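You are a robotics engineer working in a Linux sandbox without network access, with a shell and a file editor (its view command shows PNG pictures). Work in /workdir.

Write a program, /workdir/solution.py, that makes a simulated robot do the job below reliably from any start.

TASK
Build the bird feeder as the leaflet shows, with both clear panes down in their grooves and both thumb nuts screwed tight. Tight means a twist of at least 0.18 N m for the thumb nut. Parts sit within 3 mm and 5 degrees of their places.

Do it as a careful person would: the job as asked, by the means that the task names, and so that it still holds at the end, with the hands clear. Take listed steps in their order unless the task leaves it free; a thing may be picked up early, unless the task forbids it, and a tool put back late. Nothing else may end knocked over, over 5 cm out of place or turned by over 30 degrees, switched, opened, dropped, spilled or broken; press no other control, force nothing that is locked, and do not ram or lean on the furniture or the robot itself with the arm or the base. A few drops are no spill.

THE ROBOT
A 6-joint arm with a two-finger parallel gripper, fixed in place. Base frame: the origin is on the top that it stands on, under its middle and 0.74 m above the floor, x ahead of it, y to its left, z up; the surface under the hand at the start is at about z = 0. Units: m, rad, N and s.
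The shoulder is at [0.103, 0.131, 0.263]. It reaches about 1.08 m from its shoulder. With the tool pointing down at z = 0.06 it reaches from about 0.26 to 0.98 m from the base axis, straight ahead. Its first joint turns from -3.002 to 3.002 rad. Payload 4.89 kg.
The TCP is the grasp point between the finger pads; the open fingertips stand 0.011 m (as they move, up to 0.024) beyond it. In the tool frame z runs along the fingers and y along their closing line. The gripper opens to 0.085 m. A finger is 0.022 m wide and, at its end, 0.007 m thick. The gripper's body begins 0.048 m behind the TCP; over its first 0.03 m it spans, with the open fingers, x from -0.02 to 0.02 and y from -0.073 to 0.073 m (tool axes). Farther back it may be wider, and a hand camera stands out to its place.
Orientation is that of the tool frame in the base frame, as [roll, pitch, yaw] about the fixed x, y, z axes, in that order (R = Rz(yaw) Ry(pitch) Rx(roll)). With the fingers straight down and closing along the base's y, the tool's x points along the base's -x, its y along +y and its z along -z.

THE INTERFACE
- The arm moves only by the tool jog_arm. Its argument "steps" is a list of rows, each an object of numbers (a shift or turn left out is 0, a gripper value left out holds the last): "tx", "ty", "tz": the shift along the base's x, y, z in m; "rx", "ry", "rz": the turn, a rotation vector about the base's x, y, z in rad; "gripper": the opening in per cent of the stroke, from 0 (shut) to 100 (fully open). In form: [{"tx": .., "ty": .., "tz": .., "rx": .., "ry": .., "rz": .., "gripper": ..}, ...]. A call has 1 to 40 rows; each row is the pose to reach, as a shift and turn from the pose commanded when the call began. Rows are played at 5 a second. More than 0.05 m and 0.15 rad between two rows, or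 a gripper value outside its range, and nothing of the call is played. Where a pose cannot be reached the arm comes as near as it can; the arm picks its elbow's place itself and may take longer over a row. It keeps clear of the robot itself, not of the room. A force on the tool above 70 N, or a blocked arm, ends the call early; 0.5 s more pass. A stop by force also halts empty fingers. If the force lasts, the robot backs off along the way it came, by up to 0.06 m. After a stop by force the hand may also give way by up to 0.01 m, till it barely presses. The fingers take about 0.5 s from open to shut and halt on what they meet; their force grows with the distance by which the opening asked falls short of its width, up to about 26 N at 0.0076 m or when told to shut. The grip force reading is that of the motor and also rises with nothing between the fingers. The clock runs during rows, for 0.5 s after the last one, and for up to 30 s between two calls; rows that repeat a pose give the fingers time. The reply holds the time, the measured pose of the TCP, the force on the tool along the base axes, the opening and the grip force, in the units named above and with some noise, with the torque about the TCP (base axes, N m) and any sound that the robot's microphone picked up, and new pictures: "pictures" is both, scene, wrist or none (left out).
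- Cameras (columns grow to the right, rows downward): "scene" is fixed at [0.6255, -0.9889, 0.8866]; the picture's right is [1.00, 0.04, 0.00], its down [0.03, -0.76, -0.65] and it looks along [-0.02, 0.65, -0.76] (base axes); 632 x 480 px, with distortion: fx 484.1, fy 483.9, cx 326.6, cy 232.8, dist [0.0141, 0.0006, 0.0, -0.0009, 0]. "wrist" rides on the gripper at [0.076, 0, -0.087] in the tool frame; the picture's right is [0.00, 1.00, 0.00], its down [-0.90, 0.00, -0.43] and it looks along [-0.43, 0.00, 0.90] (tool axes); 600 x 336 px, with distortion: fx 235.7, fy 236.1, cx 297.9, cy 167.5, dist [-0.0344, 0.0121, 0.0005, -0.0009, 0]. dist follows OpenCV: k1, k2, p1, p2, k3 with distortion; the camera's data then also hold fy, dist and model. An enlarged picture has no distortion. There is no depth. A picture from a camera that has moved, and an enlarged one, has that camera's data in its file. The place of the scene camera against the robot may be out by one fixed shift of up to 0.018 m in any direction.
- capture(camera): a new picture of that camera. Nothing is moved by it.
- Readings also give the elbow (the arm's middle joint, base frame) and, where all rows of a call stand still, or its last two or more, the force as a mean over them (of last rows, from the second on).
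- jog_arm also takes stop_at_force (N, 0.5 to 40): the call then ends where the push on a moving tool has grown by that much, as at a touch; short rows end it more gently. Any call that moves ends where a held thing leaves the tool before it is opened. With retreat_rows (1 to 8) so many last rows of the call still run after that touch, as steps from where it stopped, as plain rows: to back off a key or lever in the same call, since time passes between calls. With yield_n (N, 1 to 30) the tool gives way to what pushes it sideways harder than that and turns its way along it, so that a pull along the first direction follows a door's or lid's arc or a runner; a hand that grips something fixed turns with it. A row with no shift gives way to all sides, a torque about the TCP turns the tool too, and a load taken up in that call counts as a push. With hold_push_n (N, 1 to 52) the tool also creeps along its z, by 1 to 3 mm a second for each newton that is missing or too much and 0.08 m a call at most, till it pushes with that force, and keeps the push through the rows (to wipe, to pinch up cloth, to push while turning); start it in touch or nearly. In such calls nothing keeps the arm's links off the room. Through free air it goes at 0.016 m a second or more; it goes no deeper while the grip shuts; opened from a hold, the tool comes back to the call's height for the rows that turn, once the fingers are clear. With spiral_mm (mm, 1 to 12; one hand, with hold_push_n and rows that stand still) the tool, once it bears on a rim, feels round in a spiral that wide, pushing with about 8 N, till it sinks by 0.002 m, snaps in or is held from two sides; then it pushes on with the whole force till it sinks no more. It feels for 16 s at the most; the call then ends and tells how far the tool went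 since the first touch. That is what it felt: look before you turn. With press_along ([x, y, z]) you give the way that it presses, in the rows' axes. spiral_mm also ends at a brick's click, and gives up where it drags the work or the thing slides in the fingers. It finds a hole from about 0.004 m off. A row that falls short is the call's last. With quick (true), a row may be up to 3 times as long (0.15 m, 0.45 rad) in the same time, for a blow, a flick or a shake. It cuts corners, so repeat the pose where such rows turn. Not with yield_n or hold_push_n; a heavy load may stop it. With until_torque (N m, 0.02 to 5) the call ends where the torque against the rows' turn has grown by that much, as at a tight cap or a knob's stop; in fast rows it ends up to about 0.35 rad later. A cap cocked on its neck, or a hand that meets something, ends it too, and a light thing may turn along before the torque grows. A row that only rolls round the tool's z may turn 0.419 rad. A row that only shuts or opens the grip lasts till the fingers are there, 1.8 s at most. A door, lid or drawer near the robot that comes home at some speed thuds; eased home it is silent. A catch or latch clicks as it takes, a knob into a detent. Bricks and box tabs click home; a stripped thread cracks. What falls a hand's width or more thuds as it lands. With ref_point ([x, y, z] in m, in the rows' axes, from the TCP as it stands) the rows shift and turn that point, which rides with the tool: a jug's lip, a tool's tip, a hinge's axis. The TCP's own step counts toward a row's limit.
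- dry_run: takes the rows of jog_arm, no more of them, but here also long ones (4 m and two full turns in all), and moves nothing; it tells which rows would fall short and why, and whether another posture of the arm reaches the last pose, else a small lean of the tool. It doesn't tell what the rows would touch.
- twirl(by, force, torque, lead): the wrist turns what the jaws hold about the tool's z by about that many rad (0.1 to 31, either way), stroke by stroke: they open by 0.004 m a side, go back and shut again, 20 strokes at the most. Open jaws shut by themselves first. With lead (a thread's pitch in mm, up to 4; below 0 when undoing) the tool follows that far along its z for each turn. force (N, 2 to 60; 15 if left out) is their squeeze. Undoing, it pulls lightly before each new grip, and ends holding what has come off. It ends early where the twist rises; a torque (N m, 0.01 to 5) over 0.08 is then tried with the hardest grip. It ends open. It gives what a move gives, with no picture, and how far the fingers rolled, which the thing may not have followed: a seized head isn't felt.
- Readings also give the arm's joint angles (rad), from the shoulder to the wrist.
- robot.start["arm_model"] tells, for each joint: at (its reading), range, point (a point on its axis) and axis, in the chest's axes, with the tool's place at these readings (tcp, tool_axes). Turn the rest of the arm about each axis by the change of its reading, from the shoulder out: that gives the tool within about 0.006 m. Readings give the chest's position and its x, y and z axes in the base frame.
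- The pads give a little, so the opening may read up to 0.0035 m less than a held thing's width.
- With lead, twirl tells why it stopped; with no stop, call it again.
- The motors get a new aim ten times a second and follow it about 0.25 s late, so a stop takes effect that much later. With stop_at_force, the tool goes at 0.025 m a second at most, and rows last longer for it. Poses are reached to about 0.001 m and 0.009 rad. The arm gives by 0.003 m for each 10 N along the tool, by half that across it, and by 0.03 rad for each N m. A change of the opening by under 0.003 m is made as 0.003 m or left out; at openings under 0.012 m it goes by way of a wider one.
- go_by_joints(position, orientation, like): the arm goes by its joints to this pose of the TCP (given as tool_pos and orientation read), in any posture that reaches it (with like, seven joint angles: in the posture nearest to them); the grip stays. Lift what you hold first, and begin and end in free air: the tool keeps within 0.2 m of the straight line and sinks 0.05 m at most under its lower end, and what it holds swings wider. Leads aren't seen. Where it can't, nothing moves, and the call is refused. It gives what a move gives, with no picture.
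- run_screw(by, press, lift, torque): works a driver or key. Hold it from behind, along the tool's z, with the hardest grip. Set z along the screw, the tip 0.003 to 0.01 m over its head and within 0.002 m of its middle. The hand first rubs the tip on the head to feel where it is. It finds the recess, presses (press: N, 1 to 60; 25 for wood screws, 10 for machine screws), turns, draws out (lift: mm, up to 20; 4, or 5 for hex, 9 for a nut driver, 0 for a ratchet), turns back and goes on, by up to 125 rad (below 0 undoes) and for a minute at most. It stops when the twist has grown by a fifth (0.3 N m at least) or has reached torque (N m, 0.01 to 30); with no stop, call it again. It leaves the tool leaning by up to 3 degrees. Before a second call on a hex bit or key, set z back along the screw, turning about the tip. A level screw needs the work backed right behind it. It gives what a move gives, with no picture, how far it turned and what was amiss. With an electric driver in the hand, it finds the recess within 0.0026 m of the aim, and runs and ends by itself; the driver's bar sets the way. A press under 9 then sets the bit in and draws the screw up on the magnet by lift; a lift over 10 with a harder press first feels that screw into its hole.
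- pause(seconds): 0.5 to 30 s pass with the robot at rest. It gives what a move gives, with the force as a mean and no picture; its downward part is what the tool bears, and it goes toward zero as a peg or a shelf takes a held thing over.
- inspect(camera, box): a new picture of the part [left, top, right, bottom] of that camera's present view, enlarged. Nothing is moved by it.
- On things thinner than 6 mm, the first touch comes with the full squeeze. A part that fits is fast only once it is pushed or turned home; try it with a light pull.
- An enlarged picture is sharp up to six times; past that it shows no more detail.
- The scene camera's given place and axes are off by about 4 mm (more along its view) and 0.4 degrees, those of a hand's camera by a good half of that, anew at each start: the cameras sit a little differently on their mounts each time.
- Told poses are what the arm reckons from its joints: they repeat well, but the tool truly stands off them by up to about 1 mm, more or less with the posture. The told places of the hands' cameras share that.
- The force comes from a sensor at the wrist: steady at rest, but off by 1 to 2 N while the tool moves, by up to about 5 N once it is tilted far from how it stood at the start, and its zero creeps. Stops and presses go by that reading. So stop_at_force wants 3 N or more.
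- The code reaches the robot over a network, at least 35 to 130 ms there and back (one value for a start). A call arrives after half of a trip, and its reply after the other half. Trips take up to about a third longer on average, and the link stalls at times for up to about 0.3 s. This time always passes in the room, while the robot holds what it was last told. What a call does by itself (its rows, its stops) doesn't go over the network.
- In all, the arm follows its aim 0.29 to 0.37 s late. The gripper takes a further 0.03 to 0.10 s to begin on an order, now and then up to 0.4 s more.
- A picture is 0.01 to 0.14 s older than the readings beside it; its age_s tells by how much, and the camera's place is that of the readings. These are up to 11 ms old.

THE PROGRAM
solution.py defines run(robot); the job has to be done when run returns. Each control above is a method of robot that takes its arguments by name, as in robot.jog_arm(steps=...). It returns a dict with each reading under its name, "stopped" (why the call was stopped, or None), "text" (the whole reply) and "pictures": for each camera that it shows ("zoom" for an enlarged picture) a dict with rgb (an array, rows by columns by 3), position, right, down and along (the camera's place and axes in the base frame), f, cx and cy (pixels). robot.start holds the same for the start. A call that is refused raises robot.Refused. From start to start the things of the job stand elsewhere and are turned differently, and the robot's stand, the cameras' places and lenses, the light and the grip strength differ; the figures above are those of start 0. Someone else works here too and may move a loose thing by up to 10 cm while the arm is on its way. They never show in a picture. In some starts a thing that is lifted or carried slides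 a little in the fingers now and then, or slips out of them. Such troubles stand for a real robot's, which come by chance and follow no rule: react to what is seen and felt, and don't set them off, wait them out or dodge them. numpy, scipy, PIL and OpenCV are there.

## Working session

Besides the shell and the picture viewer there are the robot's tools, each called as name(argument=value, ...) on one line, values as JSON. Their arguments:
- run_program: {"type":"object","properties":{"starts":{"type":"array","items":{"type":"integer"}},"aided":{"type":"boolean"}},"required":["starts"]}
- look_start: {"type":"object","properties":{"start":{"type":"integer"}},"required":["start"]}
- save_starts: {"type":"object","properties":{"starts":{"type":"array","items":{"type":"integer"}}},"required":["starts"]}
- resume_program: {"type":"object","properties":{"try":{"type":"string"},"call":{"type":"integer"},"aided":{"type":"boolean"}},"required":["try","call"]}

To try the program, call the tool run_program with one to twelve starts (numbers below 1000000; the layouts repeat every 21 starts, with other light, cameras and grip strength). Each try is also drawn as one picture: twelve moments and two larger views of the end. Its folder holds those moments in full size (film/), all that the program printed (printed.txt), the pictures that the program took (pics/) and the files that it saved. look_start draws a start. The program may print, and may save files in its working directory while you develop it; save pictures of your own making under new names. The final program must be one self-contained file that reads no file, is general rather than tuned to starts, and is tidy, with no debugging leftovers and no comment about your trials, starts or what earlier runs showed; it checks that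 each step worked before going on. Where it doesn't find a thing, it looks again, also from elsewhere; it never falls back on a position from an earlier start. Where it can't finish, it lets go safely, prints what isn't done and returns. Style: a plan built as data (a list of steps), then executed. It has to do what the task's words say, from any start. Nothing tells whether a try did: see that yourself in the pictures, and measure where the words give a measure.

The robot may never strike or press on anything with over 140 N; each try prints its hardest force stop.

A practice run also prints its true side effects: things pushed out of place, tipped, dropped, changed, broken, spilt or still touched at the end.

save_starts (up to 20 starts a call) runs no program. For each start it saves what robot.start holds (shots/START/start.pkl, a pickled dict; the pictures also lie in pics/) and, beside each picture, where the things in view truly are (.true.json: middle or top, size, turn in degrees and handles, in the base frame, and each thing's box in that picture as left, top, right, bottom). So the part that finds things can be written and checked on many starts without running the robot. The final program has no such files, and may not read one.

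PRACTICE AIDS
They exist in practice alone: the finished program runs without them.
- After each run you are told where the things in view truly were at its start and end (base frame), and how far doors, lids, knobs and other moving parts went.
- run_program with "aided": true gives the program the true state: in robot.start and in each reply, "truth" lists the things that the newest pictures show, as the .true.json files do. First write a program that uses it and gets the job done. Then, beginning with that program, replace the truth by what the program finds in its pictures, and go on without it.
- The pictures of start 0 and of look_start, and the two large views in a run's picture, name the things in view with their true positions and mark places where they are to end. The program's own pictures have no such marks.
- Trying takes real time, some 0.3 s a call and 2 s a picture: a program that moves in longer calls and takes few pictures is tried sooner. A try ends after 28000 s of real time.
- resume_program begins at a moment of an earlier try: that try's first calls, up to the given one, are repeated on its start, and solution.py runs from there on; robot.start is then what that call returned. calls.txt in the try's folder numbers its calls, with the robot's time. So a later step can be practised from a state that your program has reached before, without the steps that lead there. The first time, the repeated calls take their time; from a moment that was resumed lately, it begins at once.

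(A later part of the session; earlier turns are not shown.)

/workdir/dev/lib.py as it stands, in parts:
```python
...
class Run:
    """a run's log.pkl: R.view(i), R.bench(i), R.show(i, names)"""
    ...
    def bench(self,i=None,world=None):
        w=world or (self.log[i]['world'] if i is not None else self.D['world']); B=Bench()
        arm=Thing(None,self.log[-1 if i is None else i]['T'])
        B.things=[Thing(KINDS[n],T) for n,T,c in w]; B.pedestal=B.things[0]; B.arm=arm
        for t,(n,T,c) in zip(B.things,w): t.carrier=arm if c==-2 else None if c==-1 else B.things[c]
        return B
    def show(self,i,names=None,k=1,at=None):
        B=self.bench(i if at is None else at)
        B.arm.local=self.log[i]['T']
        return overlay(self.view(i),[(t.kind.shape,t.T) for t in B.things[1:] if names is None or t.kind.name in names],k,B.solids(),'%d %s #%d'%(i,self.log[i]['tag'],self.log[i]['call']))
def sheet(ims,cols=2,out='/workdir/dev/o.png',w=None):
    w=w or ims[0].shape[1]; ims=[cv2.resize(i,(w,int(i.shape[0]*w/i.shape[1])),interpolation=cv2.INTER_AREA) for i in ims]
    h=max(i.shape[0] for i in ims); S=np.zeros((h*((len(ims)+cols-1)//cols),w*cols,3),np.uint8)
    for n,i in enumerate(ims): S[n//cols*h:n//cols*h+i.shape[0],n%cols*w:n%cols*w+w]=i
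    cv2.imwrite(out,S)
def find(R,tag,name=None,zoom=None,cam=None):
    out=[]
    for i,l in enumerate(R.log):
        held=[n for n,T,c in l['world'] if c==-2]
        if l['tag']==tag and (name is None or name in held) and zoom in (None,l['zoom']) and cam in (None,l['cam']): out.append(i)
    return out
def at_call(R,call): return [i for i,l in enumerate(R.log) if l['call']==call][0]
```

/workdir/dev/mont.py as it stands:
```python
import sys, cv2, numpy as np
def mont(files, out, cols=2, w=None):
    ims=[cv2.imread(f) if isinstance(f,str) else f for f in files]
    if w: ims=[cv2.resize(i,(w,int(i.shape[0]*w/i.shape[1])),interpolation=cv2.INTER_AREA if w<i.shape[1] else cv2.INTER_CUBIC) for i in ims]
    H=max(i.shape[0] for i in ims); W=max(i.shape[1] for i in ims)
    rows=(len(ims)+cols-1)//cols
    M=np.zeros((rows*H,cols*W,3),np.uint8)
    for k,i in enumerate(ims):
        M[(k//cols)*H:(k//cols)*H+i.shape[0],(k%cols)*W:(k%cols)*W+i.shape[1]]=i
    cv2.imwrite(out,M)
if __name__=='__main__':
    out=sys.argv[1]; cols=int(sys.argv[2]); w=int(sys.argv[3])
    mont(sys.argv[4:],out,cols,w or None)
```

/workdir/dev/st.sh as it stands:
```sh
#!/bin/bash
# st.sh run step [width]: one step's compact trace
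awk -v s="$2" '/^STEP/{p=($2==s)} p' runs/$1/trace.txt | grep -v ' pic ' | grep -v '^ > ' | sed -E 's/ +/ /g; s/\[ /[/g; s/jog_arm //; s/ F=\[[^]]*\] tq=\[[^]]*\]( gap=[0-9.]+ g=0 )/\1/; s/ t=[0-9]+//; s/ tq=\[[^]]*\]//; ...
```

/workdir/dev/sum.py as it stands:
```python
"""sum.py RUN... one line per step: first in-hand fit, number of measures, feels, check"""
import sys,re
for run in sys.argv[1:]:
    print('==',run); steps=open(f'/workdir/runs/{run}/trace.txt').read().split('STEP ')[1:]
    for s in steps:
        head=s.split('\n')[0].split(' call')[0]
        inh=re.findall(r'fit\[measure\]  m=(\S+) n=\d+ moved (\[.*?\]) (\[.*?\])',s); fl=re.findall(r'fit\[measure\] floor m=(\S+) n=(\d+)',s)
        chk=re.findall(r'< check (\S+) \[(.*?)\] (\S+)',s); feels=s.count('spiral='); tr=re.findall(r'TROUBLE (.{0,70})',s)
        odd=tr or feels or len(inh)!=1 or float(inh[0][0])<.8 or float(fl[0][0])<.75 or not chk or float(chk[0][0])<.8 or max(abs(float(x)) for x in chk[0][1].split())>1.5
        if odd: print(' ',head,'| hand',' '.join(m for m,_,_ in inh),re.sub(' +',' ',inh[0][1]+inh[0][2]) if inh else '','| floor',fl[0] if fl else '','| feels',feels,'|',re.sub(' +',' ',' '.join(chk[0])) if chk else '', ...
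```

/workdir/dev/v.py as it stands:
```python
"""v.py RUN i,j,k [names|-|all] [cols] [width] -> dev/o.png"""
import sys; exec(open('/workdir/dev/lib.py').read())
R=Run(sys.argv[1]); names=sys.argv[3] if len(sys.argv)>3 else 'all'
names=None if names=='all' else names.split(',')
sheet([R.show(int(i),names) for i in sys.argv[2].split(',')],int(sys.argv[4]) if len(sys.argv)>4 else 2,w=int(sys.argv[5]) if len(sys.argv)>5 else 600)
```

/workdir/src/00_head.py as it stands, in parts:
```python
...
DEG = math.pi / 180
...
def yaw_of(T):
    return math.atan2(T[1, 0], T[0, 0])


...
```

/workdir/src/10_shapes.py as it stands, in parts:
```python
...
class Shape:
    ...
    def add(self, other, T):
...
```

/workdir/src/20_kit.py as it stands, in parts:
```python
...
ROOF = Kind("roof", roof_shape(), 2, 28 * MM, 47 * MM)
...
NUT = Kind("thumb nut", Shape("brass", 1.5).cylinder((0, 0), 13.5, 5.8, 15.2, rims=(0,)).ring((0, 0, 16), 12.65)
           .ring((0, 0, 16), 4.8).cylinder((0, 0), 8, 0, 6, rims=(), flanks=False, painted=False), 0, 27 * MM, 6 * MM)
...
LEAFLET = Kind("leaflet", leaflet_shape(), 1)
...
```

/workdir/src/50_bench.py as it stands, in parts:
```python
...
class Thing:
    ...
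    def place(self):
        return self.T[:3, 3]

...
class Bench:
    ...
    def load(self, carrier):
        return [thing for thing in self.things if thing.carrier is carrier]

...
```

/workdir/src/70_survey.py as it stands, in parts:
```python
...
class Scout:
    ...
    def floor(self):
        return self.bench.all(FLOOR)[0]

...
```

View /workdir/dev/o.png

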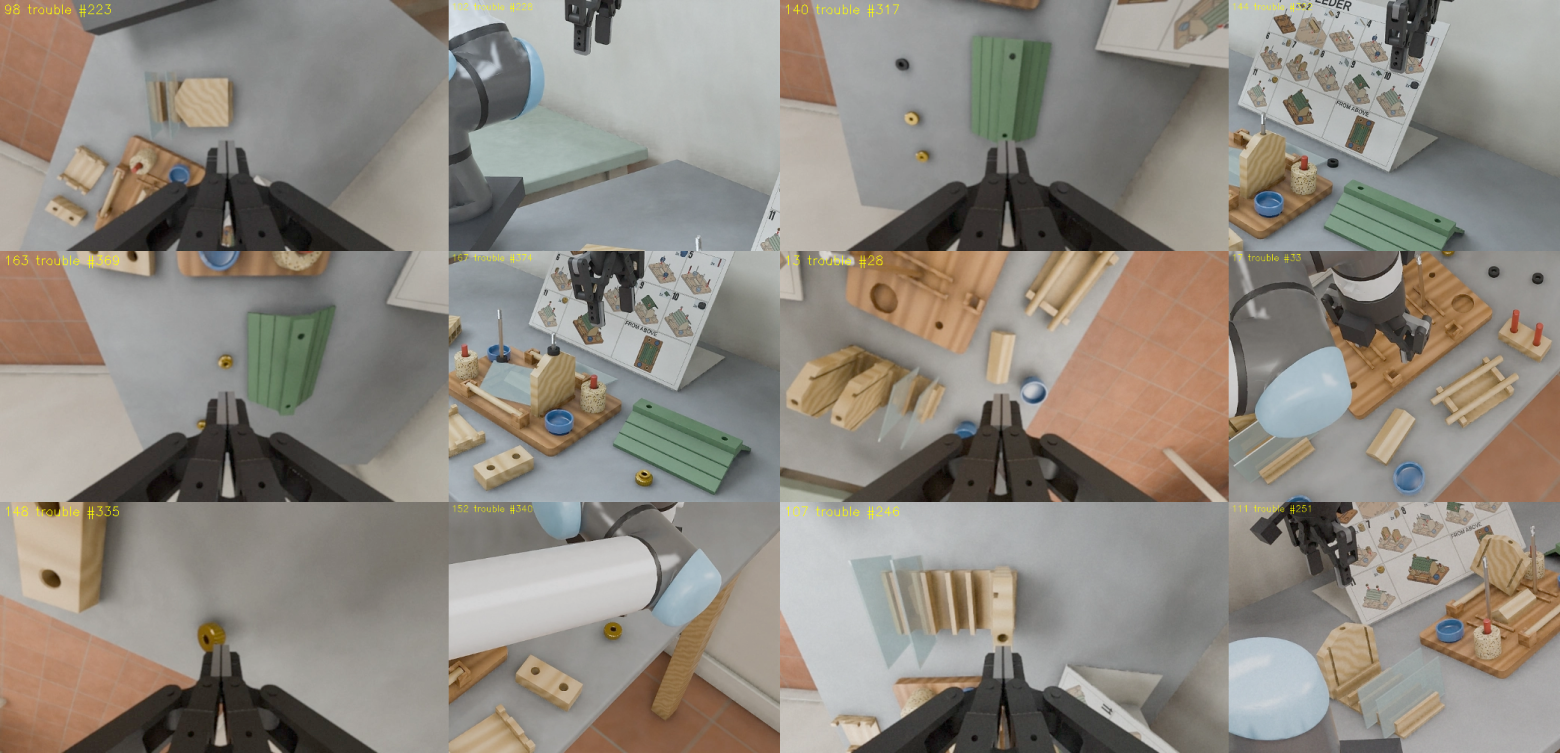

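```bash
cd /workdir; echo S1; dev/st.sh 014_start1 10 200 | sed -n '2,16p'; echo S5; dev/st.sh 014_start5 9 200 | sed -n '9,15p'; echo S8; dev/st.sh 014_start8 11 160 | head -12; echo S10;  dev/st.sh 014_start10 3 160 | head -14; grep -c find_again runs/014_start*/trace.txt | tr '\n' ' '
python3 - <<'E'
exec(open('/workdir/dev/lib.py').read())
ims=[]
R=Run('014_start5'); i=find(R,'measure','gable',False,'wrist')[0]; ims+=[R.show(i)]
R=Run('014_start8'); i=[k for k in find(R,'sight',None,False) if R.log[k]['call']<248][-1]; ims+=[R.show(i)]
R=Run('014_start10'); i=[k for k in find(R,'find_again',None,False)][0]; ims+=[R.show(i-2),R.show(i)]
R=Run('014_start6'); i=[k for k in find(R,'find_again',None,False)][0]; ims+=[R.show(i)]
R=Run('014_start9'); ims+=[R.show(4)]; print([(t.kind.name,t.place[:2],round(yaw_of(t.T)/DEG)) for t in R.bench().things if t.kind in (ROOF,LEAFLET,NUT)])
sheet(ims)
E
```

```text
S1
 #200 n=16 d=[-223. 229.9 -15.6] at [381.3 -84.8 155.6] gap=34.3 g=0 
 sure? 0.89+0.92 at [367.5 -90.3 0. ]
 fit[sight] m=0.99 n=398 moved [-0.1 0. 0.2] [0.11, 0.06, -0.22]
 < approach cost 0.4 inhand [0. 0. 112.5] [0.0, 180.0, 0.0] open 34
 #203 n=2 d=[0.2 0.2 0.2] at [381.3 -84.8 155.4] gap=34.3 g=0 
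 #204 n=9 stop_a=6 d=[0. 0. -37.] at [381.4 -84.4 118.8] gap=34.3 g=0 
 #205 n=2 d=[0. 0. 0.] at [381.3 -84.4 118.8] F=[-0.8 0.2 0.3] gap=18.0 g=30 
 #206 n=5 d=[0. 0. 49.8] at [381.5 -84.1 168.4] F=[-0.7 -0.1 -1.2] gap=18.0 g=31 
 #207 n=23 d=[126.6 -129. 125. ] at [508.9 -213.4 293.6] F=[-0.2 0. -0.8] gap=18.0 g=31 
 fit[measure] floor m=0.86 n=985 moved [-0.4 0. 0.1] [-0.02, 0.01, -0.07]
 fit[measure] m=0.99 n=330 moved [0.5 0. -0.4] [-0.19, 0.01, -0.02]
 #212 n=2 d=[0.3 0.5 -9.2] at [508.3 -213.1 284.1] F=[-0.6 -0.2 -0.6] gap=18.0 g=30 
 #213 n=33 stop_a=8 d=[0. 0. -155.5] at [508.8 -213. 152.4] F=[-0.6 1. 3.3] gap=7.9 g=30 STOP row 30 (touch)
 #214 n=2 hold_p=12,spiral=3.0 d=[0. 0. 0.] at [509.1 -208.9 152.3] F=[3.9 5. 6.4] gap=7.9 g=30 the tool went since the first touch: [0.0002, 0.0042, -0.0001]
 #215 n=6 stop_a=8 d=[0. 0. -23.5] at [509. -208.9 152.3] F=[3. 0.3 1.4] gap=7.9 g=31 STOP row 3 (touch)
S5
 #195 n=5 d=[0. 0. 49.8] at [68.1 336.4 168.6] F=[-0.2 0.1 -0.5] gap=18.0 g=24 
 #196 n=20 d=[238. 254.7 125. ] at [67.9 336.8 215.2] F=[0. 0.1 -0.9] gap=18.0 g=24 out of reach, approached as far as the arm can: row 2 (row 2: the arm would meet the robot's body; short by 0.023 m 
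 fit[measure] floor m=0.97 n=40 moved [-0.6 -0. -0. ] [0.0, -0.0, -0.18]
 fit[measure] m=0.94 n=324 moved [-0.1 0.1 -0.5] [-0.19, -0.12, 0.02]
 #201 n=13 d=[238.5 253.5 68.8] at [306.5 589.5 283.5] F=[-2.2 -2.2 -0.5] gap=18.0 g=24 
 #202 n=33 stop_a=8 d=[0. 0. -155.3] at [306.1 589.7 193.2] F=[-2. -1.4 2.1] gap=18.0 g=23 STOP row 21 (touch)
 #203 n=2 hold_p=12,spiral=3.0 d=[0. 0. 0.] at [305. 585.3 187. ] F=[-0.8 -0.6 1.8] gap=18.0 g=24 STOP the tool went since the first touch: [-0.0012, -0.0042, -0.0062] | row 2: it sank and bears again
S8
STEP 11 pane call 220
 #221 n=22 d=[-182.4 141.5 -46.7] at [295.9 -120.6 123.7] gap=18.5 g=0 
 sure? 0.00+0.00 at [315.7 -119.4 0. ]
 #224 n=11 d=[7.6 57.6 136.3] at [303.3 -62.8 260.7] gap=85.1 g=0 
 sure? 0.83+0.92 at [328.7 -106.5 0. ]
 #226 n=11 d=[-7.1 -57.2 -136.4] at [296.6 -119.8 123.9] gap=19.2 g=0 
 sure? 0.00+0.00 at [316.2 -119. 0. ]
 #229 n=11 d=[7.5 57.5 136.3] at [304. -62.5 260. ] gap=84.7 g=0 
 sure? 0.82+0.92 at [329.3 -106.9 0. ]
 #231 n=11 d=[-6.9 -58. -136.3] at [297.1 -120.9 123.8] gap=18.9 g=0 
 sure? 0.00+0.00 at [316.8 -119.4 0. ]
 #234 n=11 d=[7.6 57.6 136.3] at [304.9 -63.2 259.7] gap=85.1 g=0 
S10
STEP 3 water dish call 75
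 #76 n=19 d=[-299.3 137.8 -8.2] at [186.6 -186.2 70.7] gap=66.8 g=0 
 sure? 0.25+-0.04 at [171.4 -186.9 0. ]
 #79 n=18 d=[-4.2 11.2 188.1] at [182.2 -175. 258.8] gap=85.2 g=0 
 sure? 0.24+0.39 at [135.6 -193.4 0. ]
 #81 n=16 d=[-47.2 -26.9 0.3] at [135.4 -202.5 258.3] gap=85.2 g=0 
 sure? 0.24+0.39 at [135.6 -193.4 0. ]
 #83 n=27 d=[87.4 45.5 0.3] at [223. -156.7 259.1] gap=85.2 g=0 
 sure? 0.64+0.65 at [132.5 -200.7 0. ]
 #85 n=25 d=[-54.2 -64.8 -188.5] at [168.9 -220.9 70.8] gap=66.5 g=0 
 sure? 0.00+0.00 at [120. -213.2 0. ]
 #88 n=18 d=[-37.5 20.6 188.8] at [131.1 -200.6 259.7] gap=85.2 g=0 
 #90 n=16 d=[-48. -9.1 0. ] at [83. -209.6 259.2] gap=85.2 g=0 
 #92 n=27 d=[97.6 26.6 0.1] at [180.8 -183.4 259.6] gap=85.2 g=0 
runs/014_start1/trace.txt:4 runs/014_start10/trace.txt:4 runs/014_start11/trace.txt:0 runs/014_start12/trace.txt:1 runs/014_start2/trace.txt:0 runs/014_start3/trace.txt:0 runs/014_start4/trace.txt:0 runs/014_start5/trace.txt:1 runs/014_start6/trace.txt:5 runs/014_start7/trace.txt:0 runs/014_start8/trace.txt:6 runs/014_start9/trace.txt:1 [('leaflet', array([ 0.64, -0.12]), -57), ('roof', array([ 0.91, -0.45]), 67), ('thumb nut', array([ 0.63, -0.36]), -102), ('thumb nut', array([ 0.52, -0.27]), -59)]
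```

View /workdir/dev/o.png

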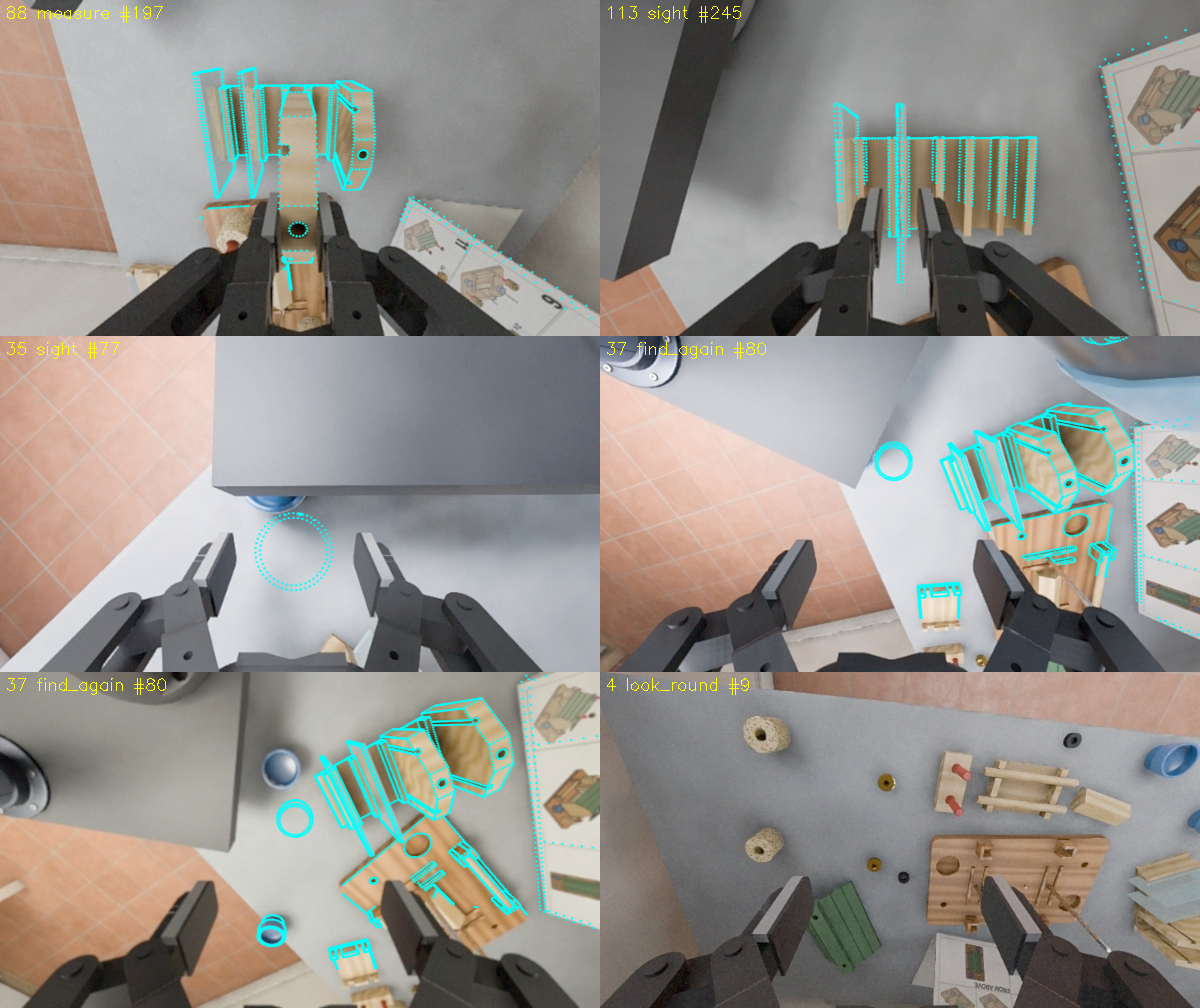

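```bash
cd /workdir
for s in 3 4 6 8 10 11; do echo S$s; for k in 16 17; do dev/st.sh 014_start$s $k 250 | grep -E 'inhand|twirl|check |stop_a=8' | grep -v fit | sed -E 's/n=0 by.*d=\[0 0 0\]//; s/stopped: the twist at the wrist//; s/fingers rolled/r/; s/\| strokes/s/; s/gap=\S+ g=\S+//; s/approach cost \S+//; s/n=[0-9]+ stop_a=8 d=\[[^]]*\]//; s/ F=\[[^]]*\]//; s/at \[\S+ +\S+ +/z=/' | tr '\n' ' ' | cut -c1-520; echo; done; done
python3 - <<'E'
import json,glob
seen={}
for f in sorted(glob.glob('shots/*/pics/*.true.json')):
    d=json.load(open(f)); d=d if isinstance(d,list) else d['things']
    for t in d: seen.setdefault(t['name'],set()).add(str(t.get('size')))
for k,v in seen.items(): print(k,list(v)[:2])
E
```

```text
S3
 <  inhand [0. 0. 30.1] [0.0, 180.0, 0.0] open 43  #326  z=194.7]  STOP row 7 (touch)  #327 twirl  z=189.6]  r: 18.151 s: 7  #328 twirl  z=186.3]  r: 15.708 s: 6  #329 twirl  z=184.9]  STOP r: 4.189 s: 4 |  rose to the torque asked for  < check 0.93 [0. -0.1 -0.3] 1.1 

 <  inhand [0. 0. 30.1] [0.0, 180.0, 0.0] open 43  #347  z=194.6]  STOP row 5 (touch)  #348 twirl  z=190.2]  r: 19.373 s: 7  #349 twirl  z=186.3]  r: 15.882 s: 6  #350 twirl  z=185.7]  STOP r: 2.234 s: 3 |  rose to the torque asked for  < check 0.91 [-0.1 0.1 -0.1] 0.7 

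S4
 <  inhand [0. 0. 30.1] [0.0, 180.0, 0.0] open 43  #320  z=194.4]  STOP row 5 (touch)  #321 twirl  z=190.3]  heard: thud, thud | r: 20.944 s: 7  #322 twirl  z=186.1]  r: 15.708 s: 6  #323 twirl  z=185.6]  STOP r: 3.159 s: 4 |  rose to the torque asked for  < check 0.85 [0.2 0.2 -0.3] 1.4 

 <  inhand [0. 0. 30.1] [0.0, 180.0, 0.0] open 43 

S6
 <  inhand [0. 0. 30.1] [0.0, 180.0, 0.0] open 43  #346  z=197.1]  STOP row 5 (touch)  #347 twirl  z=193.8]  r: 15.708 s: 6  #348 twirl  z=190.9]  r: 15.708 s: 6  #349 twirl  z=188.1]  STOP r: 7.348 s: 5 |  rose to the torque asked for  < check 0.76 [0.2 -0.2 -0.4] 1.0 

 <  inhand [0. 0. 30.1] [0.0, 180.0, 0.0] open 43  #385  z=194.5]  STOP row 5 (touch)  #386 twirl  z=190.3]  r: 20.071 s: 7  #387 twirl  z=186.2]  r: 15.708 s: 6  #388 twirl  z=185. ]  STOP r: 1.833 s: 3 |  rose to the torque asked for  < check 0.76 [0. -0.8 0.7] 4.8 

S8
 <  inhand [0. 0. 30.1] [0.0, 180.0, 0.0] open 43  #348  z=193.8]  STOP row 7 (touch)  #349 twirl  z=188.9]  r: 18.151 s: 7  #350 twirl  z=185.2]  r: 15.708 s: 6  #351 twirl  z=183.9]  STOP r: 4.189 s: 4 |  rose to the torque asked for  < check 0.89 [0.4 -0.4 -0.9] 1.0 

 <  inhand [0. 0. 30.1] [0.0, 180.0, 0.0] open 43  #369  z=197.4]  STOP row 4 (touch)  #370 twirl  z=193.6]  r: 20.42 s: 7  #371 twirl  z=190.7]  r: 15.708 s: 6  #372 twirl  z=189.4]  STOP r: 6.318 s: 5 |  rose to the torque asked for  < check 0.92 [0.3 -0.2 -0.7] 1.2 

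S10
 <  inhand [0. 0. 30.1] [0.0, 180.0, 0.0] open 43  #356  z=193.7]  STOP row 6 (touch)  #357 twirl  z=190.2]  r: 19.024 s: 7  #358 twirl  z=187.2]  r: 15.708 s: 6  #359 twirl  z=186.7]  STOP r: 2.426 s: 3 |  rose to the torque asked for  < check 0.94 [-0.2 -0.6 0.2] 0.4 

 <  inhand [11. 0. 31.] [-0.0, -150.0, -0.0] open 43  #377  z=196.4]  STOP row 5 (touch)  #385 twirl  z=191.8]  r: 18.151 s: 7  #386 twirl  z=189. ]  r: 15.708 s: 6  #387 twirl  z=187.6]  STOP r: 4.136 s: 4 |  rose to the torque asked for  < check 0.92 [0.3 0.1 -0.5] 1.0 

S11
 <  inhand [0. 0. 30.1] [0.0, 180.0, 0.0] open 43  #323  z=196.8]  STOP row 5 (touch)  #324 twirl  z=193.8]  r: 15.882 s: 6  #325 twirl  z=190.5]  r: 15.708 s: 6  #326 twirl  z=189.7]  STOP r: 5.533 s: 4 |  rose to the torque asked for  < check 0.95 [-0.3 -0.2 -0.1] 0.0 

 <  inhand [0. 0. 30.1] [0.0, 180.0, 0.0] open 43  #344  z=194.5]  STOP row 6 (touch)  #345 twirl  z=191.4]  r: 18.5 s: 7  #346 twirl  z=186.9]  r: 15.708 s: 6  #347 twirl  z=187.1]  STOP r: 3.648 s: 4 |  rose to the torque asked for  < check 0.9 [-0. -0.1 0. ] 0.9 

feeder floor ['[0.32, 0.2, 0.169]']
gable ['[0.018, 0.1, 0.11]']
hopper pane ['[0.13, 0.003, 0.076]']
perch ['[0.15, 0.012, 0.012]']
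suet peg ['[0.012, 0.012, 0.08]']
suet roll ['[0.046, 0.046, 0.045]']
water dish ['[0.05, 0.05, 0.034]']
sealing washer ['[0.022, 0.022, 0.009]']
seed wedge ['[0.09, 0.04, 0.026]']
```

```bash
cd /workdir; ls; ls runs; wc -l src/*.py; nproc; free -g
```

```text
dev
exp
pics
runs
shots
solution.py
src
start0
002_start1
003_start0
004_start0
005_start0
006_start0
007_start0
008_start0
009_start0
009_start12
010_start0
010_start1
010_start10
010_start12
010_start2
010_start3
010_start4
010_start5
010_start6
010_start8
011_start0
012_start0
013_start0
014_start1
014_start10
014_start11
014_start12
014_start2
014_start3
014_start4
014_start5
014_start6
014_start7
014_start8
014_start9
  102 src/00_head.py
  134 src/10_shapes.py
  106 src/20_kit.py
  211 src/30_views.py
  104 src/35_search.py
   70 src/40_body.py
   69 src/45_arm.py
   81 src/50_bench.py
   41 src/55_plan.py
  121 src/60_routes.py
  165 src/70_survey.py
  141 src/80_build.py
 1345 total
2
               total        used        free      shared  buff/cache   available
Mem:               3           0           3           0           0           3
Swap:              0           0           0
```

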